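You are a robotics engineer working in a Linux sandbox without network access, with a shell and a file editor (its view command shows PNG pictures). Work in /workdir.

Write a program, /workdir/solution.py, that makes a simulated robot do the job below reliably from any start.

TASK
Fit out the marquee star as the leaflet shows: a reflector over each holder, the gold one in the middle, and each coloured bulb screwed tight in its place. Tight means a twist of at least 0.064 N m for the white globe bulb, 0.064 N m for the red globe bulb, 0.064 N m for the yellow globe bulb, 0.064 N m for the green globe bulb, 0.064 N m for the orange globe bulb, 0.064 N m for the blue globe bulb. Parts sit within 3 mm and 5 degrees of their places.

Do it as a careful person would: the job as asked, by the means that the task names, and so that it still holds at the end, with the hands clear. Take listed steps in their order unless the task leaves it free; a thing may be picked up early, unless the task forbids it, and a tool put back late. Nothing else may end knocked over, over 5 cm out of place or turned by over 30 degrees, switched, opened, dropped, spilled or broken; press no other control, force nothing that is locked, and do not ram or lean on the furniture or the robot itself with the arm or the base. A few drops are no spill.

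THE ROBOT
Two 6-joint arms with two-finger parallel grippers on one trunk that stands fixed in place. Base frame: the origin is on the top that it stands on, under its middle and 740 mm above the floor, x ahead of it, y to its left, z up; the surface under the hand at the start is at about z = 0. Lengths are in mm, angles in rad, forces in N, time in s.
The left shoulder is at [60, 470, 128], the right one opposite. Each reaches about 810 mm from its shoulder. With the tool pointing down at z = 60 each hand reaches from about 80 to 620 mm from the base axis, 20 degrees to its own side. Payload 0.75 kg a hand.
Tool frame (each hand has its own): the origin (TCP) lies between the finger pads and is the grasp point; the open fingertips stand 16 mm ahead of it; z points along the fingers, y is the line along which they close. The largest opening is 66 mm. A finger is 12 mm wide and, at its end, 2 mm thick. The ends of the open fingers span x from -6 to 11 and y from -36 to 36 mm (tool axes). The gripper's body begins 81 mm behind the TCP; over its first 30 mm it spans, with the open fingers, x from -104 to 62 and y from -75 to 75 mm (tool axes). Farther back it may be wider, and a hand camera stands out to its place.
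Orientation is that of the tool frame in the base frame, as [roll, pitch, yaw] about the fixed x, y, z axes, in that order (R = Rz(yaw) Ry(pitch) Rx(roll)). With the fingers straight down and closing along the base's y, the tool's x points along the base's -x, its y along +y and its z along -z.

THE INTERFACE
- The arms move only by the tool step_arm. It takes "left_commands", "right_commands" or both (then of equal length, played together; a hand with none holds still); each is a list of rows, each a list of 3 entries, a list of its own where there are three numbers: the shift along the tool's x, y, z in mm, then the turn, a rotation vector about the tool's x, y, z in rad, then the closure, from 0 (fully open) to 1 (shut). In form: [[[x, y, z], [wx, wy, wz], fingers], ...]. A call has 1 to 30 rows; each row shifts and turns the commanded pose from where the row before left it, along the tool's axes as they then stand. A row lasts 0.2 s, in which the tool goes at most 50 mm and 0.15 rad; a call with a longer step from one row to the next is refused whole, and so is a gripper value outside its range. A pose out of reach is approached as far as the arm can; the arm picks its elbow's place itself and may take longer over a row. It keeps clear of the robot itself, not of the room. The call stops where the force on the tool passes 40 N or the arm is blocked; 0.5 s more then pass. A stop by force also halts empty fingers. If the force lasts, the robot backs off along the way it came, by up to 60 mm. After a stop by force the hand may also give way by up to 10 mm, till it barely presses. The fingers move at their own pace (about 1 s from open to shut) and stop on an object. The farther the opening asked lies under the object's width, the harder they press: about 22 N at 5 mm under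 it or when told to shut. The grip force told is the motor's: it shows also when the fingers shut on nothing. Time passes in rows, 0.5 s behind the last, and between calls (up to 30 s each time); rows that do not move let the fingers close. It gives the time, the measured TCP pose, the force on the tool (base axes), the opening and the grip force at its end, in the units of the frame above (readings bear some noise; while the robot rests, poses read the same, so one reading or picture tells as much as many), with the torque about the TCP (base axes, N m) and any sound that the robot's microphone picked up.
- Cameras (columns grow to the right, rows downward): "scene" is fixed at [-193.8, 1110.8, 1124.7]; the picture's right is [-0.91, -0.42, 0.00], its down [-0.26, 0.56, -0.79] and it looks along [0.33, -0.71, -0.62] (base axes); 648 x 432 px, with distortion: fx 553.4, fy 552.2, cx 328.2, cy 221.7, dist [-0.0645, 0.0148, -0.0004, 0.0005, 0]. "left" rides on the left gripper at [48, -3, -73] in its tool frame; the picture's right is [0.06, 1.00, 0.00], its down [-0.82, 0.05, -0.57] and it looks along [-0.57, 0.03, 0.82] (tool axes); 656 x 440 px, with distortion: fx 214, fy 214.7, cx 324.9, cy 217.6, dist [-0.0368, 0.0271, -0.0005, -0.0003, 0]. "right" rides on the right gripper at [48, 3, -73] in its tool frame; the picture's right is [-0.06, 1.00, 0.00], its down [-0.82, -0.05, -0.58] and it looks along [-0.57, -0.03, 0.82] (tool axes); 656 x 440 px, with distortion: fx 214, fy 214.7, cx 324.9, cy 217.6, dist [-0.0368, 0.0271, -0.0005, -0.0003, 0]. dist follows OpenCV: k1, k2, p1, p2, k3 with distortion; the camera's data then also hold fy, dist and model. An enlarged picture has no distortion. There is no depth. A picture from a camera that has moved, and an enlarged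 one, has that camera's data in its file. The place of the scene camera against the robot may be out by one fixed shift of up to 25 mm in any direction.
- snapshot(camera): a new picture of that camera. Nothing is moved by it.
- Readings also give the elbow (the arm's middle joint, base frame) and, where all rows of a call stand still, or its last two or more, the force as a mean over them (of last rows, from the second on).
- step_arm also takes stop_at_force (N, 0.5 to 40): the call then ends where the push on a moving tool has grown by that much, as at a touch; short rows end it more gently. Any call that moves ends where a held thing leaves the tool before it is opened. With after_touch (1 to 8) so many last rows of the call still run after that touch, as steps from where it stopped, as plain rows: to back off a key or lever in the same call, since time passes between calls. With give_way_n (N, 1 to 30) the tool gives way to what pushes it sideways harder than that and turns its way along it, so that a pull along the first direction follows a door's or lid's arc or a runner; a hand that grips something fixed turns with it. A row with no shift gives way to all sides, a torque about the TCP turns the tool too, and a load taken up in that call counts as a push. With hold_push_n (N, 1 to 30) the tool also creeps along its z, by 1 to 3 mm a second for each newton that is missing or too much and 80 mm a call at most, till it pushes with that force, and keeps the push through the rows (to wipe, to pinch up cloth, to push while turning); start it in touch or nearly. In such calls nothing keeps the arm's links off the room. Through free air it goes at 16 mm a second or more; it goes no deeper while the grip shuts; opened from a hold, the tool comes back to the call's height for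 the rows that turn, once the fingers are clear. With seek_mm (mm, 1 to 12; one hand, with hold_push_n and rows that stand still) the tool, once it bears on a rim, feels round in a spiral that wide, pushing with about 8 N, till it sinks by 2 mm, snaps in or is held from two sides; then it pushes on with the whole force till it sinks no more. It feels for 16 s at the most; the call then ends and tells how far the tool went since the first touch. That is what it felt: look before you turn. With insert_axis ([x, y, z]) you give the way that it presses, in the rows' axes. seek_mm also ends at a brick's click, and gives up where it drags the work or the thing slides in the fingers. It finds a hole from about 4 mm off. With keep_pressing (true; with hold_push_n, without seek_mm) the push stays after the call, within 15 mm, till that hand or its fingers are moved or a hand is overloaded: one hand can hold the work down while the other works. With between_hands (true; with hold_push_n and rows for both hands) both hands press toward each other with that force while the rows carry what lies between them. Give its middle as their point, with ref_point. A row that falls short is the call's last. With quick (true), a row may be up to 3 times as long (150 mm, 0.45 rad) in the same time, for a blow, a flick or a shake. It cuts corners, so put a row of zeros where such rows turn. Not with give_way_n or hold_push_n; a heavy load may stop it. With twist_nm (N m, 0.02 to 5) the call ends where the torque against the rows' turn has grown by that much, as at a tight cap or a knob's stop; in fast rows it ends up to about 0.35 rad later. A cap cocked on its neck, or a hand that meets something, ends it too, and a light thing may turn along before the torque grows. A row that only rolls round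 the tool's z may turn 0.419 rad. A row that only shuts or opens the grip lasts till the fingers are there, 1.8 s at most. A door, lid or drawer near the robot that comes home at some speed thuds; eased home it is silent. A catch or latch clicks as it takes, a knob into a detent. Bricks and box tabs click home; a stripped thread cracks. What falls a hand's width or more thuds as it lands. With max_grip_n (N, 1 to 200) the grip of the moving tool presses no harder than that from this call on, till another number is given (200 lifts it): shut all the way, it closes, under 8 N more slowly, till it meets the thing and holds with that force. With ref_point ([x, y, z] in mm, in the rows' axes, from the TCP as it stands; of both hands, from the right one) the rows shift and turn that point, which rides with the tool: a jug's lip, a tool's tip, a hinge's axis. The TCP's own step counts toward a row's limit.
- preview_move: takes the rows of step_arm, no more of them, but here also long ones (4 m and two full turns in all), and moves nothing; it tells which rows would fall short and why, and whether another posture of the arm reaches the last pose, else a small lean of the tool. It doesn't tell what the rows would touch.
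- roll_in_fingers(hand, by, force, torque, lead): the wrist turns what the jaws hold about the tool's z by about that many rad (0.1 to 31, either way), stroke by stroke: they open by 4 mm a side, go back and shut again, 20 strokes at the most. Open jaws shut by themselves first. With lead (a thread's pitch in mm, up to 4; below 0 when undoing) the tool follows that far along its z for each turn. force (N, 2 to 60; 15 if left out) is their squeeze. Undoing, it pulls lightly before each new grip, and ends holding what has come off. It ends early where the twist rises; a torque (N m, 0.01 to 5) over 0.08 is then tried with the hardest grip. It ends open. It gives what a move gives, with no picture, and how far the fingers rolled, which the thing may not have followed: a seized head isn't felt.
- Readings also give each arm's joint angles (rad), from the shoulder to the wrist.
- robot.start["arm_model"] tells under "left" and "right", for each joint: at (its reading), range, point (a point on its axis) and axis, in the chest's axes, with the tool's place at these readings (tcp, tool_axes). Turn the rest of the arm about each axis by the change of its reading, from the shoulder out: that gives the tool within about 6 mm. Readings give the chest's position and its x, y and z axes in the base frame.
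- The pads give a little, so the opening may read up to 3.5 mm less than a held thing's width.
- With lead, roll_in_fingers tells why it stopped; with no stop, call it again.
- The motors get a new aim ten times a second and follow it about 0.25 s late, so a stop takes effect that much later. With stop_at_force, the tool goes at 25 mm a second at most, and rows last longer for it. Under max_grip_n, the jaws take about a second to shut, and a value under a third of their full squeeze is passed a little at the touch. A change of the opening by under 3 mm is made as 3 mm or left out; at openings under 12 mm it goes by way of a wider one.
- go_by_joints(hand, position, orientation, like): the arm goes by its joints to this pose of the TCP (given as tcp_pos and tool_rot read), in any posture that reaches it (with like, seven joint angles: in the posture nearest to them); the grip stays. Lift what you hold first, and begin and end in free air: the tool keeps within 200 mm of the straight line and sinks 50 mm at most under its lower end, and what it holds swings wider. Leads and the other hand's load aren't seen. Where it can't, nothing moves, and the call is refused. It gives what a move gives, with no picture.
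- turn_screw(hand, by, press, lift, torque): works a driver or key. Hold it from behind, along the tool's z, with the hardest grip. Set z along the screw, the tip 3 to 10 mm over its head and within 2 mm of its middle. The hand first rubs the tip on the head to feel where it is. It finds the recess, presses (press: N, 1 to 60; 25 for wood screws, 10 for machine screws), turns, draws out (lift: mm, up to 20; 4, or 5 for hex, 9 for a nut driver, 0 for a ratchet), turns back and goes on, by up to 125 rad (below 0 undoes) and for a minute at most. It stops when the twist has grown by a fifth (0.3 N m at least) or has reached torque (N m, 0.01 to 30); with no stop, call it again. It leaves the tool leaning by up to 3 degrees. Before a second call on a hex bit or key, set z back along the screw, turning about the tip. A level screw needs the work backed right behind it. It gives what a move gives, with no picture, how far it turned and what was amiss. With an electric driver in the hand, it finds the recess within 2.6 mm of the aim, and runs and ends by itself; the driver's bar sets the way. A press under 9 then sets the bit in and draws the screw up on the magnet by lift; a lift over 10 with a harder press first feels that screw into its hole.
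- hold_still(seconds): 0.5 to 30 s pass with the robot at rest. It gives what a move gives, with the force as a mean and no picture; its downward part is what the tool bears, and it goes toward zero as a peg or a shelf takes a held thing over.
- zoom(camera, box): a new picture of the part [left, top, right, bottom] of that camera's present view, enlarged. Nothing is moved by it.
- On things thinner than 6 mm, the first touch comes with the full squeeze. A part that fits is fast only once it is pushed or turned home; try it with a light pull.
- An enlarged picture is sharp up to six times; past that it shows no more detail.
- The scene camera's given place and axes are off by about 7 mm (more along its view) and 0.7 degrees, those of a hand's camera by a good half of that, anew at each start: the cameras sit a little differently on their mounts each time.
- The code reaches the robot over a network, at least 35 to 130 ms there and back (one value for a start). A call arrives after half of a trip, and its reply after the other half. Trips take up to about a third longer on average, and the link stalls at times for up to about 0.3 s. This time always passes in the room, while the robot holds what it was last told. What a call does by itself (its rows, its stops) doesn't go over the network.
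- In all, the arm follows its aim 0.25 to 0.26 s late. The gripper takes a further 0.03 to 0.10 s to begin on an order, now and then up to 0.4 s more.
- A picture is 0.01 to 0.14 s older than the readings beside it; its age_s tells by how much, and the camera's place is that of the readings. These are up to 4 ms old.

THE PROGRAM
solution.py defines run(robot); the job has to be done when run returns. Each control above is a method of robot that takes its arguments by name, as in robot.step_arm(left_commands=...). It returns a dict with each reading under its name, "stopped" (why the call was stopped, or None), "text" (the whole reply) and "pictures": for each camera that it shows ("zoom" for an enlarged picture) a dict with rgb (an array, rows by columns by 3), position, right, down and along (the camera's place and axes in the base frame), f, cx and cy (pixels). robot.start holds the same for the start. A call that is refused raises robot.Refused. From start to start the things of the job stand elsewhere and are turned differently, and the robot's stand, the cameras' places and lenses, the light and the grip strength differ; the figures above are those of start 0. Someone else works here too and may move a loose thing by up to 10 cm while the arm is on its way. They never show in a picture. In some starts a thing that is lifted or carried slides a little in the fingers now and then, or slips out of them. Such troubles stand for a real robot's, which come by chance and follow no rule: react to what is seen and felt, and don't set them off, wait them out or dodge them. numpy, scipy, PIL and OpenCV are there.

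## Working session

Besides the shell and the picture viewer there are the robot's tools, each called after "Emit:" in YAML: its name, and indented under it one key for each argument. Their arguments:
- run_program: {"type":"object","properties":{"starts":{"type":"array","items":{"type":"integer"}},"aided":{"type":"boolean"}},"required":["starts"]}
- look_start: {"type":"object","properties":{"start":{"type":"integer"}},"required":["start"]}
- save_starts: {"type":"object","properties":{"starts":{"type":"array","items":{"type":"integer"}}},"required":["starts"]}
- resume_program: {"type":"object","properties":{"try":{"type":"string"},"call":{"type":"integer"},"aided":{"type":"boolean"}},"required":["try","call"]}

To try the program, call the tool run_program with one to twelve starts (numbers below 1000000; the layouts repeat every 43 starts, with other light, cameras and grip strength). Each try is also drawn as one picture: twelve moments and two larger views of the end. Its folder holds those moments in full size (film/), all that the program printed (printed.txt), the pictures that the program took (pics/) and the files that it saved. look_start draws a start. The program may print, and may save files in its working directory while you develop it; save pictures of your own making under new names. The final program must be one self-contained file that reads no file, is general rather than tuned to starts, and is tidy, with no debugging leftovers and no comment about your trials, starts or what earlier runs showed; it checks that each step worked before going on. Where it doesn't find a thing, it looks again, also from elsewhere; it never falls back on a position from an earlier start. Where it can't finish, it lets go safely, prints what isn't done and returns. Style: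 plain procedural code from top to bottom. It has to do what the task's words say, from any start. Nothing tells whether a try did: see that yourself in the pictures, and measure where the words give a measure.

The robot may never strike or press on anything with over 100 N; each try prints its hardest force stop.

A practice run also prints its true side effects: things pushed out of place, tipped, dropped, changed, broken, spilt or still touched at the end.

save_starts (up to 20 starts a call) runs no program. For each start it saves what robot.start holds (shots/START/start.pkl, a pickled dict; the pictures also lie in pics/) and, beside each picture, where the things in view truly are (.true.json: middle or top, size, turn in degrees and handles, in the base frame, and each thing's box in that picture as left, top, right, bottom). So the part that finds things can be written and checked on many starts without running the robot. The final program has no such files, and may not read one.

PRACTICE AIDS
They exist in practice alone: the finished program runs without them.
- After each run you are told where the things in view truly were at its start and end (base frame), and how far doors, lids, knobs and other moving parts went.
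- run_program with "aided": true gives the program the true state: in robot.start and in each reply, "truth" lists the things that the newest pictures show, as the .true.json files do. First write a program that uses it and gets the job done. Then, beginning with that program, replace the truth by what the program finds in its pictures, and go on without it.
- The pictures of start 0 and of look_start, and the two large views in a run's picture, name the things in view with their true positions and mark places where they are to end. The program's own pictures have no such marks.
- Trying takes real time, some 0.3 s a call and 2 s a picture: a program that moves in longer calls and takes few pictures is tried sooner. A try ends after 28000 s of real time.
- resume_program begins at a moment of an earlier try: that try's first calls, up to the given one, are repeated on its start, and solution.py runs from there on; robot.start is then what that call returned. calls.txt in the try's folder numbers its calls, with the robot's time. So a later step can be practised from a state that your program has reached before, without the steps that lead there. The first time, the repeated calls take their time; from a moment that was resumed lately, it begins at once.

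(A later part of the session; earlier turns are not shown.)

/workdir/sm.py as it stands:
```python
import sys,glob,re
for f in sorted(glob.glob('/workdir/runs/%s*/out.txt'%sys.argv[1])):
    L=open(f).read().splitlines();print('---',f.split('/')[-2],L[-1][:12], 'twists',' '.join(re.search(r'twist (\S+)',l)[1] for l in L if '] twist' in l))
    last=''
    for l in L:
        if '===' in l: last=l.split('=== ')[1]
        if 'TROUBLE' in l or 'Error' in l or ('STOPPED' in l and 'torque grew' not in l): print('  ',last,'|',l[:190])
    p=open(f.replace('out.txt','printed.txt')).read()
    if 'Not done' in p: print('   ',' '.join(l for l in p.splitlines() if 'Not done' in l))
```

Emit:
run_program:
  starts: [39,43,87,45,46,51,52,53,55,58,59,61]

```text
start 39: the program ran to its end; ended at 1148 s after 999 calls; force stops 0; side effects: none; picture: runs/036_start39/film.png
truly, at the start (base frame, mm): gold reflector middle [374.0, 273.0, 20.0], turned -90.0 degrees; silver reflector middle [545.0, 294.0, 15.0], turned 170.0 degrees; silver reflector middle [279.0, 168.0, 20.0], turned -90.0 degrees; silver reflector middle [374.0, 168.0, 20.0], turned -90.0 degrees; silver reflector middle [469.0, 168.0, 20.0], turned -90.0 degrees; silver reflector middle [279.0, 273.0, 20.0], turned -90.0 degrees; white globe bulb middle [412.0, -448.0, 20.0], turned 82.0 degrees; red globe bulb middle [360.0, -223.0, 30.0], turned 79.0 degrees; yellow globe bulb middle [469.0, -367.0, 42.0], turned -90.0 degrees; green globe bulb middle [469.0, -262.0, 42.0], turned -90.0 degrees; orange globe bulb middle [279.0, -262.0, 42.0], turned -90.0 degrees; blue globe bulb middle [250.0, -447.0, 20.0], turned 71.0 degrees; marquee star middle [376.0, -47.0, 32.0],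 turned -90.0 degrees; black project board middle [374.0, -47.0, 13.0], turned -90.0 degrees; marquee star leaflet middle [644.0, -47.0, 133.0], turned -90.0 degrees; blue t-shirt middle [353.0, 484.0, 46.0], its own corners (two of the hem, then the upper outer ends) [[311.0, 386.0, 2.0], [329.0, 418.0, 1.0], [392.0, 387.0, 30.0], [379.0, 388.0, 4.0]], the middle of its top edge [374.0, 543.0, 79.0], 12% lying open
truly, at the end (base frame, mm): gold reflector middle [352.0, -46.0, 45.0], turned -45.0 degrees; silver reflector middle [378.0, -124.0, 45.0], turned 95.0 degrees; silver reflector middle [434.0, -47.0, 45.0], turned -27.0 degrees; silver reflector middle [378.0, 31.0, 45.0], turned 113.0 degrees; silver reflector middle [286.0, 2.0, 45.0], turned -56.0 degrees; silver reflector middle [286.0, -94.0, 45.0], turned -68.0 degrees; white globe bulb middle [352.0, -46.0, 68.0], turned -179.0 degrees; red globe bulb middle [434.0, -47.0, 68.0], turned 171.0 degrees; yellow globe bulb middle [378.0, 32.0, 68.0], turned -79.0 degrees; green globe bulb middle [286.0, 2.0, 68.0], turned -41.0 degrees; orange globe bulb middle [286.0, -94.0, 68.0], turned -66.0 degrees; blue globe bulb middle [377.0, -124.0, 68.0], turned -106.0 degrees; blue t-shirt middle [353.0, 484.0, 46.0], its own corners (two of the hem, then the upper outer ends) [[311.0, 386.0, 2.0], [329.0, 418.0, 1.0], [392.0, 387.0, 30.0], [379.0, 388.0, 4.0]], the middle of its top edge [374.0, 543.0, 79.0], 12% lying open; black project board middle [374.0, -47.0, 13.0], turned -90.0 degrees; marquee star middle [376.0, -46.0, 32.0], turned -90.0 degrees
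The white bulb is screwed home with 0.21 N m.
The red bulb is screwed home with 0.23 N m.
The yellow bulb is screwed home with 0.20 N m.
The green bulb is screwed home with 0.28 N m.
The orange bulb is screwed home with 0.18 N m.
The blue bulb is screwed home with 0.25 N m.

start 43: the program ran to its end; ended at 1341 s after 1167 calls; force stops 1, the hardest at 41 N; side effects: none; picture: runs/036_start43/film.png
truly, at the start (base frame, mm): gold reflector middle [542.0, 235.0, 16.0], turned 14.0 degrees; silver reflector middle [469.0, 273.0, 20.0], turned -90.0 degrees; silver reflector middle [279.0, 168.0, 20.0], turned -90.0 degrees; silver reflector middle [374.0, 168.0, 20.0], turned -90.0 degrees; silver reflector middle [469.0, 168.0, 20.0], turned -90.0 degrees; silver reflector middle [204.0, 256.0, 15.0], turned -70.0 degrees; white globe bulb middle [361.0, -440.0, 20.0], turned 12.0 degrees; red globe bulb middle [339.0, -231.0, 33.0], turned 86.0 degrees; yellow globe bulb middle [500.0, -414.0, 31.0], turned -106.0 degrees; green globe bulb middle [469.0, -262.0, 42.0], turned -90.0 degrees; orange globe bulb middle [529.0, -345.0, 31.0], turned 88.0 degrees; blue globe bulb middle [220.0, -433.0, 20.0], turned 79.0 degrees; marquee star middle [376.0, -47.0, 32.0], turned -90.0 degrees; black project board middle [374.0, -47.0, 13.0], turned -90.0 degrees; marquee star leaflet middle [647.0, -63.0, 133.0], turned -89.0 degrees
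truly, at the end (base frame, mm): gold reflector middle [366.0, -79.0, 45.0], turned -49.0 degrees; silver reflector middle [290.0, -108.0, 45.0], turned -30.0 degrees; silver reflector middle [316.0, -16.0, 45.0], turned -155.0 degrees; silver reflector middle [446.0, -101.0, 45.0], turned -43.0 degrees; silver reflector middle [412.0, -11.0, 45.0], turned -85.0 degrees; silver reflector middle [371.0, -161.0, 45.0], turned 22.0 degrees; white globe bulb middle [367.0, -79.0, 68.0], turned 167.0 degrees; red globe bulb middle [446.0, -101.0, 68.0], turned -179.0 degrees; yellow globe bulb middle [412.0, -11.0, 68.0], turned -92.0 degrees; green globe bulb middle [316.0, -15.0, 68.0], turned -76.0 degrees; orange globe bulb middle [290.0, -108.0, 68.0], turned 51.0 degrees; blue globe bulb middle [370.0, -161.0, 68.0], turned 129.0 degrees; blue t-shirt middle [353.0, 485.0, 46.0], its own corners (two of the hem, then the upper outer ends) [[310.0, 386.0, 2.0], [328.0, 418.0, 1.0], [392.0, 388.0, 30.0], [378.0, 389.0, 4.0]], the middle of its top edge [374.0, 543.0, 79.0], 12% lying open; marquee star middle [390.0, -86.0, 32.0], turned -105.0 degrees; black project board middle [378.0, -52.0, 13.0], turned -90.0 degrees
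The white bulb is screwed home with 0.20 N m.
The red bulb is screwed home with 0.22 N m.
The yellow bulb is screwed home with 0.18 N m.
The green bulb is screwed home with 0.23 N m.
The orange bulb is screwed home with 0.26 N m.
The blue bulb is screwed home with 0.18 N m.

start 87: the program ran to its end; ended at 1121 s after 1017 calls; force stops 0; side effects: none; picture: runs/036_start87/film.png
truly, at the start (base frame, mm): gold reflector middle [374.0, 273.0, 20.0], turned -90.0 degrees; silver reflector middle [469.0, 273.0, 20.0], turned -90.0 degrees; silver reflector middle [307.0, 157.0, 20.0], turned -177.0 degrees; silver reflector middle [374.0, 168.0, 20.0], turned -90.0 degrees; silver reflector middle [469.0, 168.0, 20.0], turned -90.0 degrees; silver reflector middle [279.0, 273.0, 20.0], turned -90.0 degrees; white globe bulb middle [245.0, -454.0, 20.0], turned -23.0 degrees; red globe bulb middle [374.0, -262.0, 42.0], turned -90.0 degrees; yellow globe bulb middle [489.0, -481.0, 17.0], turned 65.0 degrees; green globe bulb middle [445.0, -215.0, 31.0], turned 90.0 degrees; orange globe bulb middle [279.0, -262.0, 42.0], turned -90.0 degrees; blue globe bulb middle [401.0, -462.0, 20.0], turned -38.0 degrees; marquee star middle [376.0, -47.0, 32.0], turned -90.0 degrees; black project board middle [374.0, -47.0, 13.0], turned -90.0 degrees; marquee star leaflet middle [644.0, -47.0, 133.0], turned -90.0 degrees; blue t-shirt middle [353.0, 484.0, 46.0], its own corners (two of the hem, then the upper outer ends) [[311.0, 386.0, 2.0], [329.0, 418.0, 1.0], [392.0, 387.0, 30.0], [379.0, 388.0, 4.0]], the middle of its top edge [374.0, 543.0, 79.0], 12% lying open
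truly, at the end (base frame, mm): gold reflector middle [353.0, -48.0, 45.0], turned -45.0 degrees; silver reflector middle [434.0, -48.0, 45.0], turned -43.0 degrees; silver reflector middle [378.0, -126.0, 45.0], turned -87.0 degrees; silver reflector middle [286.0, 0.0, 45.0], turned -112.0 degrees; silver reflector middle [379.0, 30.0, 45.0], turned -70.0 degrees; silver reflector middle [286.0, -96.0, 45.0], turned -19.0 degrees; white globe bulb middle [353.0, -48.0, 68.0], turned -97.0 degrees; red globe bulb middle [435.0, -48.0, 68.0], turned -46.0 degrees; yellow globe bulb middle [379.0, 30.0, 68.0], turned -158.0 degrees; green globe bulb middle [287.0, 1.0, 68.0], turned -34.0 degrees; orange globe bulb middle [286.0, -95.0, 68.0], turned -66.0 degrees; blue globe bulb middle [378.0, -126.0, 68.0], turned -73.0 degrees; blue t-shirt middle [353.0, 484.0, 46.0], its own corners (two of the hem, then the upper outer ends) [[311.0, 386.0, 2.0], [329.0, 418.0, 1.0], [392.0, 387.0, 30.0], [379.0, 388.0, 4.0]], the middle of its top edge [374.0, 543.0, 79.0], 12% lying open; black project board middle [375.0, -47.0, 13.0], turned -90.0 degrees; marquee star middle [377.0, -48.0, 32.0], turned -90.0 degrees
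The white bulb is screwed home with 0.23 N m.
The red bulb is screwed home with 0.25 N m.
The yellow bulb is screwed home with 0.40 N m.
The green bulb is screwed home with 0.28 N m.
The orange bulb is screwed home with 0.32 N m.
The blue bulb is screwed home with 0.24 N m.

start 45: the program ran to its end; ended at 1143 s after 1087 calls; force stops 0; side effects: none; picture: runs/036_start45/film.png
truly, at the start (base frame, mm): gold reflector middle [374.0, 273.0, 20.0], turned -90.0 degrees; silver reflector middle [469.0, 273.0, 20.0], turned -90.0 degrees; silver reflector middle [279.0, 168.0, 20.0], turned -90.0 degrees; silver reflector middle [374.0, 168.0, 20.0], turned -90.0 degrees; silver reflector middle [469.0, 168.0, 20.0], turned -90.0 degrees; silver reflector middle [204.0, 250.0, 15.0], turned 142.0 degrees; white globe bulb middle [378.0, -310.0, 31.0], turned 61.0 degrees; red globe bulb middle [374.0, -262.0, 42.0], turned -90.0 degrees; yellow globe bulb middle [526.0, -353.0, 30.0], turned -30.0 degrees; green globe bulb middle [469.0, -262.0, 42.0], turned -90.0 degrees; orange globe bulb middle [279.0, -262.0, 42.0], turned -90.0 degrees; blue globe bulb middle [308.0, -453.0, 20.0], turned 179.0 degrees; marquee star middle [376.0, -47.0, 32.0], turned -90.0 degrees; black project board middle [374.0, -47.0, 13.0], turned -90.0 degrees; marquee star leaflet middle [649.0, -18.0, 133.0], turned -89.0 degrees
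truly, at the end (base frame, mm): gold reflector middle [352.0, -46.0, 45.0], turned -43.0 degrees; silver reflector middle [286.0, 2.0, 45.0], turned -117.0 degrees; silver reflector middle [435.0, -47.0, 45.0], turned -7.0 degrees; silver reflector middle [286.0, -94.0, 45.0], turned -77.0 degrees; silver reflector middle [378.0, 32.0, 45.0], turned 101.0 degrees; silver reflector middle [377.0, -125.0, 45.0], turned -105.0 degrees; white globe bulb middle [352.0, -46.0, 68.0], turned 150.0 degrees; red globe bulb middle [434.0, -47.0, 68.0], turned -43.0 degrees; yellow globe bulb middle [378.0, 32.0, 68.0], turned 180.0 degrees; green globe bulb middle [286.0, 2.0, 68.0], turned -91.0 degrees; orange globe bulb middle [286.0, -94.0, 68.0], turned -63.0 degrees; blue globe bulb middle [377.0, -124.0, 68.0], turned -81.0 degrees; blue t-shirt middle [353.0, 485.0, 46.0], its own corners (two of the hem, then the upper outer ends) [[310.0, 386.0, 2.0], [328.0, 418.0, 1.0], [392.0, 388.0, 30.0], [378.0, 389.0, 4.0]], the middle of its top edge [374.0, 543.0, 79.0], 12% lying open; black project board middle [374.0, -47.0, 13.0], turned -90.0 degrees; marquee star middle [377.0, -46.0, 32.0], turned -90.0 degrees
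The white bulb is screwed home with 0.26 N m.
The red bulb is screwed home with 0.28 N m.
The yellow bulb is screwed home with 0.30 N m.
The green bulb is screwed home with 0.17 N m.
The orange bulb is screwed home with 0.27 N m.
The blue bulb is screwed home with 0.30 N m.

start 46: the program ran to its end; ended at 1091 s after 1039 calls; force stops 0; side effects: none; picture: runs/036_start46/film.png
truly, at the start (base frame, mm): gold reflector middle [374.0, 273.0, 20.0], turned -90.0 degrees; silver reflector middle [543.0, 288.0, 16.0], turned 15.0 degrees; silver reflector middle [279.0, 168.0, 20.0], turned -90.0 degrees; silver reflector middle [374.0, 168.0, 20.0], turned -90.0 degrees; silver reflector middle [469.0, 168.0, 20.0], turned -90.0 degrees; silver reflector middle [279.0, 273.0, 20.0], turned -90.0 degrees; white globe bulb middle [357.0, -323.0, 31.0], turned 132.0 degrees; red globe bulb middle [374.0, -262.0, 42.0], turned -90.0 degrees; yellow globe bulb middle [496.0, -565.0, 16.0], turned -146.0 degrees; green globe bulb middle [469.0, -262.0, 42.0], turned -90.0 degrees; orange globe bulb middle [279.0, -262.0, 42.0], turned -90.0 degrees; blue globe bulb middle [396.0, -447.0, 20.0], turned -79.0 degrees; marquee star middle [376.0, -47.0, 32.0], turned -90.0 degrees; black project board middle [374.0, -47.0, 13.0], turned -90.0 degrees; marquee star leaflet middle [644.0, -47.0, 133.0], turned -90.0 degrees
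truly, at the end (base frame, mm): gold reflector middle [351.0, -48.0, 45.0], turned -43.0 degrees; silver reflector middle [284.0, 0.0, 45.0], turned 33.0 degrees; silver reflector middle [377.0, -125.0, 45.0], turned -160.0 degrees; silver reflector middle [432.0, -46.0, 45.0], turned -66.0 degrees; silver reflector middle [375.0, 31.0, 45.0], turned -92.0 degrees; silver reflector middle [286.0, -96.0, 45.0], turned -112.0 degrees; white globe bulb middle [351.0, -47.0, 68.0], turned -178.0 degrees; red globe bulb middle [433.0, -46.0, 68.0], turned -44.0 degrees; yellow globe bulb middle [375.0, 31.0, 68.0], turned -111.0 degrees; green globe bulb middle [284.0, 0.0, 68.0], turned -90.0 degrees; orange globe bulb middle [285.0, -96.0, 68.0], turned -91.0 degrees; blue globe bulb middle [377.0, -125.0, 68.0], turned -116.0 degrees; blue t-shirt middle [353.0, 485.0, 46.0], its own corners (two of the hem, then the upper outer ends) [[310.0, 386.0, 2.0], [328.0, 418.0, 1.0], [392.0, 388.0, 30.0], [378.0, 389.0, 4.0]], the middle of its top edge [374.0, 543.0, 79.0], 12% lying open; black project board middle [375.0, -47.0, 13.0], turned -90.0 degrees; marquee star middle [375.0, -47.0, 32.0], turned -89.0 degrees
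The white bulb is screwed home with 0.17 N m.
The red bulb is screwed home with 0.26 N m.
The yellow bulb is screwed home with 0.26 N m.
The green bulb is screwed home with 0.28 N m.
The orange bulb is screwed home with 0.40 N m.
The blue bulb is screwed home with 0.24 N m.

start 51: the program ran to its end; ended at 1187 s after 1069 calls; force stops 0; side effects: none; picture: runs/036_start51/film.png
truly, at the start (base frame, mm): gold reflector middle [374.0, 273.0, 20.0], turned -90.0 degrees; silver reflector middle [469.0, 273.0, 20.0], turned -90.0 degrees; silver reflector middle [279.0, 168.0, 20.0], turned -90.0 degrees; silver reflector middle [355.0, 146.0, 20.0], turned 1.0 degrees; silver reflector middle [469.0, 168.0, 20.0], turned -90.0 degrees; silver reflector middle [279.0, 273.0, 20.0], turned -90.0 degrees; white globe bulb middle [407.0, -445.0, 20.0], turned -150.0 degrees; red globe bulb middle [374.0, -262.0, 42.0], turned -90.0 degrees; yellow globe bulb middle [500.0, -413.0, 28.0], turned -110.0 degrees; green globe bulb middle [469.0, -262.0, 42.0], turned -90.0 degrees; orange globe bulb middle [279.0, -262.0, 42.0], turned -90.0 degrees; blue globe bulb middle [306.0, -452.0, 20.0], turned 90.0 degrees; marquee star middle [376.0, -47.0, 32.0], turned -90.0 degrees; black project board middle [374.0, -47.0, 13.0], turned -90.0 degrees; marquee star leaflet middle [644.0, -47.0, 133.0], turned -90.0 degrees
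truly, at the end (base frame, mm): gold reflector middle [351.0, -47.0, 45.0], turned -54.0 degrees; silver reflector middle [376.0, -126.0, 45.0], turned 120.0 degrees; silver reflector middle [433.0, -48.0, 45.0], turned 12.0 degrees; silver reflector middle [285.0, -95.0, 45.0], turned 71.0 degrees; silver reflector middle [377.0, 30.0, 45.0], turned -90.0 degrees; silver reflector middle [285.0, 0.0, 45.0], turned 84.0 degrees; white globe bulb middle [352.0, -48.0, 68.0], turned -62.0 degrees; red globe bulb middle [434.0, -49.0, 68.0], turned -44.0 degrees; yellow globe bulb middle [378.0, 30.0, 68.0], turned -1.0 degrees; green globe bulb middle [286.0, 1.0, 68.0], turned -38.0 degrees; orange globe bulb middle [285.0, -96.0, 68.0], turned -94.0 degrees; blue globe bulb middle [376.0, -126.0, 68.0], turned -85.0 degrees; blue t-shirt middle [353.0, 484.0, 46.0], its own corners (two of the hem, then the upper outer ends) [[311.0, 386.0, 2.0], [329.0, 418.0, 1.0], [392.0, 387.0, 30.0], [379.0, 388.0, 4.0]], the middle of its top edge [374.0, 543.0, 79.0], 12% lying open; black project board middle [374.0, -47.0, 13.0], turned -90.0 degrees; marquee star middle [376.0, -48.0, 32.0], turned -90.0 degrees
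The white bulb is screwed home with 0.32 N m.
The red bulb is screwed home with 0.31 N m.
The yellow bulb is screwed home with 0.48 N m.
The green bulb is screwed home with 0.31 N m.
The orange bulb is screwed home with 0.31 N m.
The blue bulb is screwed home with 0.38 N m.

start 52: the program ran to its end; ended at 1056 s after 991 calls; force stops 0; side effects: none; picture: runs/036_start52/film.png
truly, at the start (base frame, mm): gold reflector middle [374.0, 273.0, 20.0], turned -90.0 degrees; silver reflector middle [545.0, 233.0, 15.0], turned -92.0 degrees; silver reflector middle [202.0, 251.0, 15.0], turned 69.0 degrees; silver reflector middle [401.0, 140.0, 20.0], turned 101.0 degrees; silver reflector middle [469.0, 168.0, 20.0], turned -90.0 degrees; silver reflector middle [279.0, 273.0, 20.0], turned -90.0 degrees; white globe bulb middle [216.0, -476.0, 20.0], turned -150.0 degrees; red globe bulb middle [374.0, -262.0, 42.0], turned -90.0 degrees; yellow globe bulb middle [511.0, -405.0, 31.0], turned 69.0 degrees; green globe bulb middle [469.0, -262.0, 42.0], turned -90.0 degrees; orange globe bulb middle [279.0, -262.0, 42.0], turned -90.0 degrees; blue globe bulb middle [279.0, -367.0, 42.0], turned -90.0 degrees; marquee star middle [376.0, -47.0, 32.0], turned -90.0 degrees; black project board middle [374.0, -47.0, 13.0], turned -90.0 degrees; marquee star leaflet middle [648.0, -60.0, 133.0], turned -91.0 degrees
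truly, at the end (base frame, mm): gold reflector middle [353.0, -46.0, 45.0], turned -29.0 degrees; silver reflector middle [378.0, -124.0, 45.0], turned -165.0 degrees; silver reflector middle [435.0, -46.0, 45.0], turned 174.0 degrees; silver reflector middle [285.0, 2.0, 45.0], turned 65.0 degrees; silver reflector middle [377.0, 31.0, 45.0], turned -89.0 degrees; silver reflector middle [286.0, -94.0, 45.0], turned -79.0 degrees; white globe bulb middle [352.0, -46.0, 68.0], turned -150.0 degrees; red globe bulb middle [434.0, -46.0, 68.0], turned -7.0 degrees; yellow globe bulb middle [377.0, 32.0, 68.0], turned -45.0 degrees; green globe bulb middle [286.0, 2.0, 68.0], turned -32.0 degrees; orange globe bulb middle [286.0, -94.0, 68.0], turned -64.0 degrees; blue globe bulb middle [378.0, -124.0, 68.0], turned -54.0 degrees; blue t-shirt middle [353.0, 485.0, 46.0], its own corners (two of the hem, then the upper outer ends) [[310.0, 386.0, 2.0], [328.0, 418.0, 1.0], [392.0, 388.0, 30.0], [378.0, 389.0, 4.0]], the middle of its top edge [374.0, 543.0, 79.0], 12% lying open; black project board middle [374.0, -47.0, 13.0], turned -90.0 degrees; marquee star middle [376.0, -46.0, 32.0], turned -90.0 degrees
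The white bulb is screwed home with 0.36 N m.
The red bulb is screwed home with 0.24 N m.
The yellow bulb is screwed home with 0.32 N m.
The green bulb is screwed home with 0.24 N m.
The orange bulb is screwed home with 0.20 N m.
The blue bulb is screwed home with 0.26 N m.

start 53: the program ran to its end; ended at 1504 s after 1231 calls; force stops 0; side effects: none; picture: runs/036_start53/film.png
truly, at the start (base frame, mm): gold reflector middle [374.0, 273.0, 20.0], turned -90.0 degrees; silver reflector middle [469.0, 273.0, 20.0], turned -90.0 degrees; silver reflector middle [279.0, 168.0, 20.0], turned -90.0 degrees; silver reflector middle [374.0, 168.0, 20.0], turned -90.0 degrees; silver reflector middle [469.0, 168.0, 20.0], turned -90.0 degrees; silver reflector middle [279.0, 273.0, 20.0], turned -90.0 degrees; white globe bulb middle [389.0, -305.0, 31.0], turned 63.0 degrees; red globe bulb middle [354.0, -208.0, 31.0], turned 120.0 degrees; yellow globe bulb middle [500.0, -400.0, 30.0], turned 111.0 degrees; green globe bulb middle [447.0, -196.0, 35.0], turned 109.0 degrees; orange globe bulb middle [279.0, -262.0, 42.0], turned -90.0 degrees; blue globe bulb middle [410.0, -447.0, 20.0], turned -73.0 degrees; marquee star middle [376.0, -47.0, 32.0], turned -90.0 degrees; black project board middle [374.0, -47.0, 13.0], turned -90.0 degrees; marquee star leaflet middle [644.0, -47.0, 133.0], turned -90.0 degrees; blue t-shirt middle [353.0, 485.0, 46.0], its own corners (two of the hem, then the upper outer ends) [[310.0, 386.0, 2.0], [328.0, 418.0, 1.0], [392.0, 388.0, 30.0], [378.0, 389.0, 4.0]], the middle of its top edge [374.0, 543.0, 79.0], 12% lying open
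truly, at the end (base frame, mm): gold reflector middle [353.0, -48.0, 45.0], turned -53.0 degrees; silver reflector middle [377.0, -125.0, 45.0], turned 117.0 degrees; silver reflector middle [435.0, -48.0, 45.0], turned -27.0 degrees; silver reflector middle [287.0, 2.0, 45.0], turned -122.0 degrees; silver reflector middle [378.0, 31.0, 45.0], turned -77.0 degrees; silver reflector middle [286.0, -95.0, 45.0], turned -18.0 degrees; white globe bulb middle [353.0, -47.0, 68.0], turned 23.0 degrees; red globe bulb middle [435.0, -48.0, 68.0], turned -124.0 degrees; yellow globe bulb middle [378.0, 31.0, 68.0], turned -115.0 degrees; green globe bulb middle [286.0, 1.0, 68.0], turned -127.0 degrees; orange globe bulb middle [286.0, -95.0, 68.0], turned -66.0 degrees; blue globe bulb middle [378.0, -125.0, 68.0], turned -38.0 degrees; blue t-shirt middle [353.0, 485.0, 46.0], its own corners (two of the hem, then the upper outer ends) [[310.0, 386.0, 2.0], [328.0, 418.0, 1.0], [392.0, 388.0, 30.0], [378.0, 389.0, 4.0]], the middle of its top edge [374.0, 543.0, 79.0], 12% lying open; black project board middle [374.0, -47.0, 13.0], turned -90.0 degrees; marquee star middle [377.0, -47.0, 32.0], turned -90.0 degrees
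The white bulb is screwed home with 0.26 N m.
The red bulb is screwed home with 0.25 N m.
The yellow bulb is screwed home with 0.27 N m.
The green bulb is screwed home with 0.50 N m.
The orange bulb is screwed home with 0.26 N m.
The blue bulb is screwed home with 0.23 N m.

start 55: the program ran to its end; ended at 1185 s after 1045 calls; force stops 0; side effects: none; picture: runs/036_start55/film.png
truly, at the start (base frame, mm): gold reflector middle [374.0, 273.0, 20.0], turned -90.0 degrees; silver reflector middle [469.0, 273.0, 20.0], turned -90.0 degrees; silver reflector middle [204.0, 269.0, 15.0], turned -49.0 degrees; silver reflector middle [374.0, 168.0, 20.0], turned -90.0 degrees; silver reflector middle [469.0, 168.0, 20.0], turned -90.0 degrees; silver reflector middle [279.0, 273.0, 20.0], turned -90.0 degrees; white globe bulb middle [436.0, -442.0, 20.0], turned 65.0 degrees; red globe bulb middle [374.0, -262.0, 42.0], turned -90.0 degrees; yellow globe bulb middle [518.0, -378.0, 31.0], turned -178.0 degrees; green globe bulb middle [469.0, -262.0, 42.0], turned -90.0 degrees; orange globe bulb middle [311.0, -215.0, 30.0], turned 70.0 degrees; blue globe bulb middle [296.0, -461.0, 20.0], turned -36.0 degrees; marquee star middle [376.0, -47.0, 32.0], turned -90.0 degrees; black project board middle [374.0, -47.0, 13.0], turned -90.0 degrees; marquee star leaflet middle [644.0, -47.0, 133.0], turned -90.0 degrees
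truly, at the end (base frame, mm): gold reflector middle [352.0, -45.0, 45.0], turned -43.0 degrees; silver reflector middle [434.0, -45.0, 45.0], turned -42.0 degrees; silver reflector middle [378.0, -123.0, 45.0], turned 63.0 degrees; silver reflector middle [377.0, 33.0, 45.0], turned 123.0 degrees; silver reflector middle [286.0, 3.0, 45.0], turned -69.0 degrees; silver reflector middle [286.0, -93.0, 45.0], turned -5.0 degrees; white globe bulb middle [352.0, -45.0, 68.0], turned -142.0 degrees; red globe bulb middle [434.0, -45.0, 68.0], turned -56.0 degrees; yellow globe bulb middle [377.0, 33.0, 68.0], turned -95.0 degrees; green globe bulb middle [286.0, 3.0, 68.0], turned -79.0 degrees; orange globe bulb middle [286.0, -94.0, 68.0], turned -129.0 degrees; blue globe bulb middle [378.0, -123.0, 68.0], turned -111.0 degrees; blue t-shirt middle [353.0, 484.0, 46.0], its own corners (two of the hem, then the upper outer ends) [[311.0, 386.0, 2.0], [329.0, 418.0, 1.0], [392.0, 387.0, 30.0], [379.0, 388.0, 4.0]], the middle of its top edge [374.0, 543.0, 79.0], 12% lying open; black project board middle [374.0, -46.0, 13.0], turned -90.0 degrees; marquee star middle [376.0, -45.0, 32.0], turned -90.0 degrees
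The white bulb is screwed home with 0.33 N m.
The red bulb is screwed home with 0.34 N m.
The yellow bulb is screwed home with 0.26 N m.
The green bulb is screwed home with 0.26 N m.
The orange bulb is screwed home with 0.26 N m.
The blue bulb is screwed home with 0.18 N m.

start 58: the program ran to its end; ended at 1079 s after 985 calls; force stops 0; side effects: none; picture: runs/036_start58/film.png
truly, at the start (base frame, mm): gold reflector middle [545.0, 246.0, 15.0], turned -21.0 degrees; silver reflector middle [469.0, 273.0, 20.0], turned -90.0 degrees; silver reflector middle [306.0, 144.0, 20.0], turned -10.0 degrees; silver reflector middle [374.0, 168.0, 20.0], turned -90.0 degrees; silver reflector middle [469.0, 168.0, 20.0], turned -90.0 degrees; silver reflector middle [203.0, 305.0, 15.0], turned 64.0 degrees; white globe bulb middle [374.0, -367.0, 42.0], turned -90.0 degrees; red globe bulb middle [374.0, -262.0, 42.0], turned -90.0 degrees; yellow globe bulb middle [511.0, -395.0, 31.0], turned -37.0 degrees; green globe bulb middle [469.0, -262.0, 42.0], turned -90.0 degrees; orange globe bulb middle [279.0, -262.0, 42.0], turned -90.0 degrees; blue globe bulb middle [289.0, -463.0, 20.0], turned 32.0 degrees; marquee star middle [376.0, -47.0, 32.0], turned -90.0 degrees; black project board middle [374.0, -47.0, 13.0], turned -90.0 degrees; marquee star leaflet middle [644.0, -47.0, 133.0], turned -90.0 degrees; blue t-shirt middle [353.0, 485.0, 46.0], its own corners (two of the hem, then the upper outer ends) [[310.0, 386.0, 2.0], [328.0, 418.0, 1.0], [392.0, 388.0, 30.0], [378.0, 389.0, 4.0]], the middle of its top edge [374.0, 543.0, 79.0], 12% lying open
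truly, at the end (base frame, mm): gold reflector middle [350.0, -47.0, 45.0], turned -56.0 degrees; silver reflector middle [432.0, -47.0, 45.0], turned 172.0 degrees; silver reflector middle [284.0, -94.0, 45.0], turned 50.0 degrees; silver reflector middle [377.0, 31.0, 45.0], turned 124.0 degrees; silver reflector middle [285.0, 2.0, 45.0], turned -43.0 degrees; silver reflector middle [375.0, -125.0, 45.0], turned -165.0 degrees; white globe bulb middle [351.0, -47.0, 68.0], turned -78.0 degrees; red globe bulb middle [433.0, -48.0, 68.0], turned -68.0 degrees; yellow globe bulb middle [377.0, 31.0, 68.0], turned 157.0 degrees; green globe bulb middle [285.0, 2.0, 68.0], turned -68.0 degrees; orange globe bulb middle [284.0, -94.0, 68.0], turned -92.0 degrees; blue globe bulb middle [375.0, -125.0, 68.0], turned -79.0 degrees; blue t-shirt middle [353.0, 485.0, 46.0], its own corners (two of the hem, then the upper outer ends) [[310.0, 386.0, 2.0], [328.0, 418.0, 1.0], [392.0, 388.0, 30.0], [378.0, 389.0, 4.0]], the middle of its top edge [374.0, 543.0, 79.0], 12% lying open; black project board middle [374.0, -47.0, 13.0], turned -90.0 degrees; marquee star middle [375.0, -47.0, 32.0], turned -91.0 degrees
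The white bulb is screwed home with 0.34 N m.
The red bulb is screwed home with 0.25 N m.
The yellow bulb is screwed home with 0.28 N m.
The green bulb is screwed home with 0.19 N m.
The orange bulb is screwed home with 0.21 N m.
The blue bulb is screwed home with 0.26 N m.

start 59: the program ran to its end; ended at 1324 s after 1174 calls; force stops 0; side effects: none; picture: runs/036_start59/film.png
truly, at the start (base frame, mm): gold reflector middle [374.0, 273.0, 20.0], turned -90.0 degrees; silver reflector middle [469.0, 273.0, 20.0], turned -90.0 degrees; silver reflector middle [279.0, 168.0, 20.0], turned -90.0 degrees; silver reflector middle [374.0, 168.0, 20.0], turned -90.0 degrees; silver reflector middle [469.0, 168.0, 20.0], turned -90.0 degrees; silver reflector middle [279.0, 273.0, 20.0], turned -90.0 degrees; white globe bulb middle [357.0, -304.0, 31.0], turned 132.0 degrees; red globe bulb middle [395.0, -225.0, 30.0], turned 94.0 degrees; yellow globe bulb middle [517.0, -367.0, 31.0], turned -1.0 degrees; green globe bulb middle [523.0, -254.0, 30.0], turned -27.0 degrees; orange globe bulb middle [274.0, -229.0, 31.0], turned 126.0 degrees; blue globe bulb middle [199.0, -452.0, 20.0], turned -137.0 degrees; marquee star middle [376.0, -47.0, 32.0], turned -90.0 degrees; black project board middle [374.0, -47.0, 13.0], turned -90.0 degrees; marquee star leaflet middle [650.0, -48.0, 133.0], turned -90.0 degrees; blue t-shirt middle [353.0, 484.0, 46.0], its own corners (two of the hem, then the upper outer ends) [[311.0, 386.0, 2.0], [329.0, 418.0, 1.0], [392.0, 387.0, 30.0], [379.0, 388.0, 4.0]], the middle of its top edge [374.0, 543.0, 79.0], 12% lying open
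truly, at the end (base frame, mm): gold reflector middle [353.0, -47.0, 45.0], turned -115.0 degrees; silver reflector middle [377.0, -124.0, 45.0], turned 139.0 degrees; silver reflector middle [434.0, -45.0, 45.0], turned -30.0 degrees; silver reflector middle [377.0, 33.0, 45.0], turned -90.0 degrees; silver reflector middle [286.0, 2.0, 45.0], turned -40.0 degrees; silver reflector middle [286.0, -94.0, 45.0], turned -7.0 degrees; white globe bulb middle [352.0, -46.0, 68.0], turned -118.0 degrees; red globe bulb middle [434.0, -46.0, 68.0], turned -104.0 degrees; yellow globe bulb middle [377.0, 32.0, 68.0], turned -96.0 degrees; green globe bulb middle [285.0, 2.0, 68.0], turned -143.0 degrees; orange globe bulb middle [286.0, -95.0, 68.0], turned -176.0 degrees; blue globe bulb middle [378.0, -124.0, 68.0], turned -136.0 degrees; blue t-shirt middle [353.0, 484.0, 46.0], its own corners (two of the hem, then the upper outer ends) [[311.0, 386.0, 2.0], [329.0, 418.0, 1.0], [392.0, 387.0, 30.0], [379.0, 388.0, 4.0]], the middle of its top edge [374.0, 543.0, 79.0], 12% lying open; black project board middle [374.0, -46.0, 13.0], turned -90.0 degrees; marquee star middle [376.0, -46.0, 32.0], turned -90.0 degrees
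The white bulb is screwed home with 0.28 N m.
The red bulb is screwed home with 0.22 N m.
The yellow bulb is screwed home with 0.33 N m.
The green bulb is screwed home with 0.18 N m.
The orange bulb is screwed home with 0.17 N m.
The blue bulb is screwed home with 0.27 N m.

start 61: the program ran to its end; ended at 1067 s after 973 calls; force stops 0; side effects: none; picture: runs/036_start61/film.png
truly, at the start (base frame, mm): gold reflector middle [374.0, 273.0, 20.0], turned -90.0 degrees; silver reflector middle [469.0, 273.0, 20.0], turned -90.0 degrees; silver reflector middle [279.0, 168.0, 20.0], turned -90.0 degrees; silver reflector middle [374.0, 168.0, 20.0], turned -90.0 degrees; silver reflector middle [440.0, 152.0, 20.0], turned -86.0 degrees; silver reflector middle [279.0, 273.0, 20.0], turned -90.0 degrees; white globe bulb middle [290.0, -451.0, 20.0], turned 127.0 degrees; red globe bulb middle [374.0, -262.0, 42.0], turned -90.0 degrees; yellow globe bulb middle [518.0, -363.0, 31.0], turned 9.0 degrees; green globe bulb middle [469.0, -262.0, 42.0], turned -90.0 degrees; orange globe bulb middle [279.0, -262.0, 42.0], turned -90.0 degrees; blue globe bulb middle [366.0, -450.0, 20.0], turned 82.0 degrees; marquee star middle [376.0, -47.0, 32.0], turned -90.0 degrees; black project board middle [374.0, -47.0, 13.0], turned -90.0 degrees; marquee star leaflet middle [644.0, -47.0, 133.0], turned -90.0 degrees; blue t-shirt middle [353.0, 485.0, 46.0], its own corners (two of the hem, then the upper outer ends) [[310.0, 386.0, 2.0], [328.0, 418.0, 1.0], [392.0, 388.0, 30.0], [378.0, 389.0, 4.0]], the middle of its top edge [374.0, 543.0, 79.0], 12% lying open
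truly, at the end (base frame, mm): gold reflector middle [351.0, -48.0, 45.0], turned -44.0 degrees; silver reflector middle [432.0, -48.0, 45.0], turned -104.0 degrees; silver reflector middle [376.0, -125.0, 45.0], turned 16.0 degrees; silver reflector middle [284.0, -95.0, 45.0], turned -6.0 degrees; silver reflector middle [376.0, 30.0, 45.0], turned 116.0 degrees; silver reflector middle [285.0, 1.0, 45.0], turned -91.0 degrees; white globe bulb middle [351.0, -47.0, 68.0], turned -37.0 degrees; red globe bulb middle [433.0, -48.0, 68.0], turned -55.0 degrees; yellow globe bulb middle [376.0, 31.0, 68.0], turned -99.0 degrees; green globe bulb middle [285.0, 1.0, 68.0], turned -83.0 degrees; orange globe bulb middle [284.0, -95.0, 68.0], turned -62.0 degrees; blue globe bulb middle [376.0, -125.0, 68.0], turned -153.0 degrees; blue t-shirt middle [353.0, 485.0, 46.0], its own corners (two of the hem, then the upper outer ends) [[310.0, 386.0, 2.0], [328.0, 418.0, 1.0], [392.0, 388.0, 30.0], [378.0, 389.0, 4.0]], the middle of its top edge [374.0, 543.0, 79.0], 12% lying open; black project board middle [374.0, -47.0, 13.0], turned -90.0 degrees; marquee star middle [375.0, -47.0, 32.0], turned -90.0 degrees
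The white bulb is screwed home with 0.22 N m.
The red bulb is screwed home with 0.18 N m.
The yellow bulb is screwed home with 0.21 N m.
The green bulb is screwed home with 0.21 N m.
The orange bulb is screwed home with 0.30 N m.
The blue bulb is screwed home with 0.20 N m.
```

```bash
cd /workdir; python3 sm.py 036 | cut -c1-170; grep "HELD BACK" runs/036_*/out.txt | cut -c1-120; grep "star moved" runs/036_*/out.txt | cut -c1-150; n=$(grep -n "passed its limit" runs/036_start43/out.txt | head -1 | cut -d: -f1); sed -n "$((n-14)),$((n+8))p" runs/036_start43/out.txt | cut -c1-200
```

```text
--- 036_start39 [998 1145] = twists 0.21 0.20 0.28 0.18 0.23 0.25
--- 036_start43 [1166 1339]  twists 0.23 0.22 0.18 0.26 0.18 0.20
   fit_reflector 1 | [136 148] TROUBLE fit_reflector the part does not show in the fingers
   fit_reflector 1 | [156 175] TROUBLE fit_reflector the grip no longer serves
   fit_reflector 1 | [255 274] TROUBLE fit_reflector the part is no longer where it was
   fit_bulb 0 | [323 367] STOPPED step_arm stopped in row 1 (right hand): the force on the tool passed its limit at 41 N (the readings are from after the stop); the comma
   fit_bulb 0 | [323 368] TROUBLE fit_bulb stopped in row 1 (right hand): the force on the tool passed its limit at 41 N (the readings are from after the stop); the comma
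   fit_bulb 0 | [331 380] TROUBLE fit_bulb the bulb is no longer where it was
--- 036_start45 [1086 1140]  twists 0.26 0.17 0.28 0.27 0.30 0.30
   fit_reflector 1 | [140 133] STOPPED step_arm stopped in row 6 (left hand): the held thing left the tool; the commanded pose is now the measured one
   fit_reflector 1 | [140 136] TROUBLE fit_reflector stopped in row 6 (left hand): the held thing left the tool; the commanded pose is now the measured one
--- 036_start46 [1038 1088]  twists 0.17 0.28 0.40 0.26 0.26 0.24
   fit_reflector 5 | [98 99] STOPPED step_arm stopped in row 3 (left hand): the held thing left the tool; the commanded pose is now the measured one
   fit_reflector 5 | [98 101] TROUBLE fit_reflector stopped in row 3 (left hand): the held thing left the tool; the commanded pose is now the measured one
--- 036_start51 [1068 1185]  twists 0.32 0.31 0.31 0.31 0.48 0.38
   fit_reflector 4 | [144 160] STOPPED step_arm stopped in row 6 (left hand): the held thing left the tool; the commanded pose is now the measured one
   fit_reflector 4 | [144 163] TROUBLE fit_reflector stopped in row 6 (left hand): the held thing left the tool; the commanded pose is now the measured one
   fit_reflector 3 | [262 275] STOPPED step_arm stopped in row 4 (left hand): the held thing left the tool; the commanded pose is now the measured one
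   fit_reflector 3 | [262 278] TROUBLE fit_reflector stopped in row 4 (left hand): the held thing left the tool; the commanded pose is now the measured one
--- 036_start52 [990 1055] = twists 0.36 0.24 0.26 0.24 0.20 0.32
--- 036_start53 [1230 1501]  twists 0.26 0.25 0.27 0.50 0.23 0.26
   fit_reflector 2 | [200 200] TROUBLE fit_reflector the part is no longer where it was
   fit_bulb 0 | [354 368] TROUBLE fit_bulb the bulb does not stand in its holder
   fit_bulb 0 | [357 374] TROUBLE fit_bulb the bulb is no longer where it was
   fit_bulb 0 | [1039 1234] TROUBLE fit_bulb the bulb is no longer where it was
--- 036_start55 [1044 1182]  twists 0.33 0.34 0.26 0.18 0.26 0.26
--- 036_start58 [984 1077] = twists 0.34 0.25 0.19 0.21 0.28 0.26
   fit_bulb 2 | [712 753] TROUBLE fit_bulb the bulb is no longer where it was
--- 036_start59 [1173 1322]  twists 0.28 0.22 0.33 0.18 0.17 0.27
   fit_reflector 0 | [57 69] STOPPED step_arm stopped in row 8 (left hand): the held thing left the tool; the commanded pose is now the measured one
   fit_reflector 0 | [57 72] TROUBLE fit_reflector stopped in row 8 (left hand): the held thing left the tool; the commanded pose is now the measured one
   fit_bulb 3 | [702 780] TROUBLE fit_bulb the fingers did not close on the part
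--- 036_start61 [972 1064] = twists 0.22 0.21 0.30 0.18 0.21 0.20
   fit_reflector 4 | [156 154] TROUBLE fit_reflector the part is no longer where it was
--- 036_start87 [1016 1118]  twists 0.23 0.25 0.32 0.28 0.40 0.24
   fit_reflector 3 | [197 195] STOPPED step_arm stopped in row 3 (left hand): the held thing left the tool; the commanded pose is now the measured one
   fit_reflector 3 | [197 197] TROUBLE fit_reflector stopped in row 3 (left hand): the held thing left the tool; the commanded pose is now the measured one
   fit_reflector 3 | [198 197] STOPPED step_arm stopped in row 1 (left hand): the held thing left the tool; the commanded pose is now the measured one
runs/036_start39/out.txt:[724 807] HELD BACK [  4.9  -12.54  -0.61] [ 1.2  -4.76 -0.41]
runs/036_start59/out.txt:[747 849] HELD BACK [  0.71 -12.42  -2.19] [ 0.69 -2.73 -1.54]
runs/036_start43/out.txt:[155 175] star moved [ 12.05 -34.16  -0.26] [ 0 35  0 18  6 66] [15 24 15 36 46 58]
runs/036_start43/out.txt:[464 514] star moved [ 1.2  -0.89 -0.02] [21 26  0  0  4 33] [20 26  0  0 25 32]
runs/036_start43/out.txt:[775 874] star moved [-0.73  0.02 -0.01] [ 0  5  3 23 35 96] [  5   5  19  26  54 100]
runs/036_start43/out.txt:[935 1059] star moved [-0.53  1.04  0.  ] [  8  18   1  15  27 107] [  7  16   0  14  98 105]
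runs/036_start43/out.txt:[942 1070] star moved [-0.49 -0.15  0.  ] [ 6 14  2 16 37 97] [ 6 15  0 15 90 96]
runs/036_start43/out.txt:[950 1082] star moved [ 0.3  -0.03 -0.  ] [ 4 12  0 13 40 96] [ 4 12  0 13 83 92]
runs/036_start46/out.txt:[368 379] star moved [-1.85 -0.2   0.02] [ 18  33  14  25  69 160] [ 27  35  13  27 108 158]
runs/036_start46/out.txt:[807 840] star moved [-2.36 -0.38  0.01] [ 0 23  2  5 25 95] [ 8 21  1  6 69 89]
runs/036_start55/out.txt:[514 559] star moved [ 0.16 -3.11  0.01] [ 8 24  0 13 36 56] [28 29  0 13 42 57]
runs/036_start58/out.txt:[777 837] star moved [-0.16 -0.28  0.01] [ 4 18  0  0 38 79] [ 5 18  0  0 63 80]
[306 341] seated 1 [ 0.95 -0.26  2.39] 0.4
[306 341] CHECKPOINT 306 after call 306
[306 341] === fit_bulb 0
[309 351] look right 308 [ 43  44  28  42 148 228  51  62   0   2   0   0]
[310 351] refit 309 [120 132] 2
[310 351] seated 0 [-0.94 -0.42  1.44] 0.4
[312 354] look right 311 [ 0  0  0  0  0  0  8 38 10 35  1 25]
[313 354] globe on [ -15.07 -361.58  -31.76]
[315 359] look right 314 [ 0  0  0  0  0  0  0 44  0  8  0  0]
[316 359] lies [ 341.82 -441.72   18.96] tilt 89 way -169 score 61
[316 359] planned right [-42.58 -38.34   0.  ] lean 6 58.0
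[319 364] look right 318 [ 0  0  0  0  0  0  1 22  6 17  1 17]
[320 364] refit 319 score 36 turned 4.1
[320 364] hover shift [-0.15  0.87  0.62] turn 4.1
[323 367] STOPPED step_arm stopped in row 1 (right hand): the force on the tool passed its limit at 41 N (the readings are from after the stop); the commanded pose is now the measured one
[323 368] TROUBLE fit_bulb stopped in row 1 (right hand): the force on the tool passed its limit at 41 N (the readings are from after the stop); the commanded pose is now the measured one
[324 369] CHECKPOINT 324 after call 324
[324 369] === fit_bulb 0
[327 377] look right 326 [ 41  43  20  40 144 219  45  56   0   2   0   0]
[328 377] refit 327 [118 130] 2
[328 377] seated 0 [-0.09 -0.49  1.95] 0.4
[330 380] look right 329 [ 0  0  0  0  0  0  6 42 25 32 24 27]
[331 380] TROUBLE fit_bulb the bulb is no longer where it was
```

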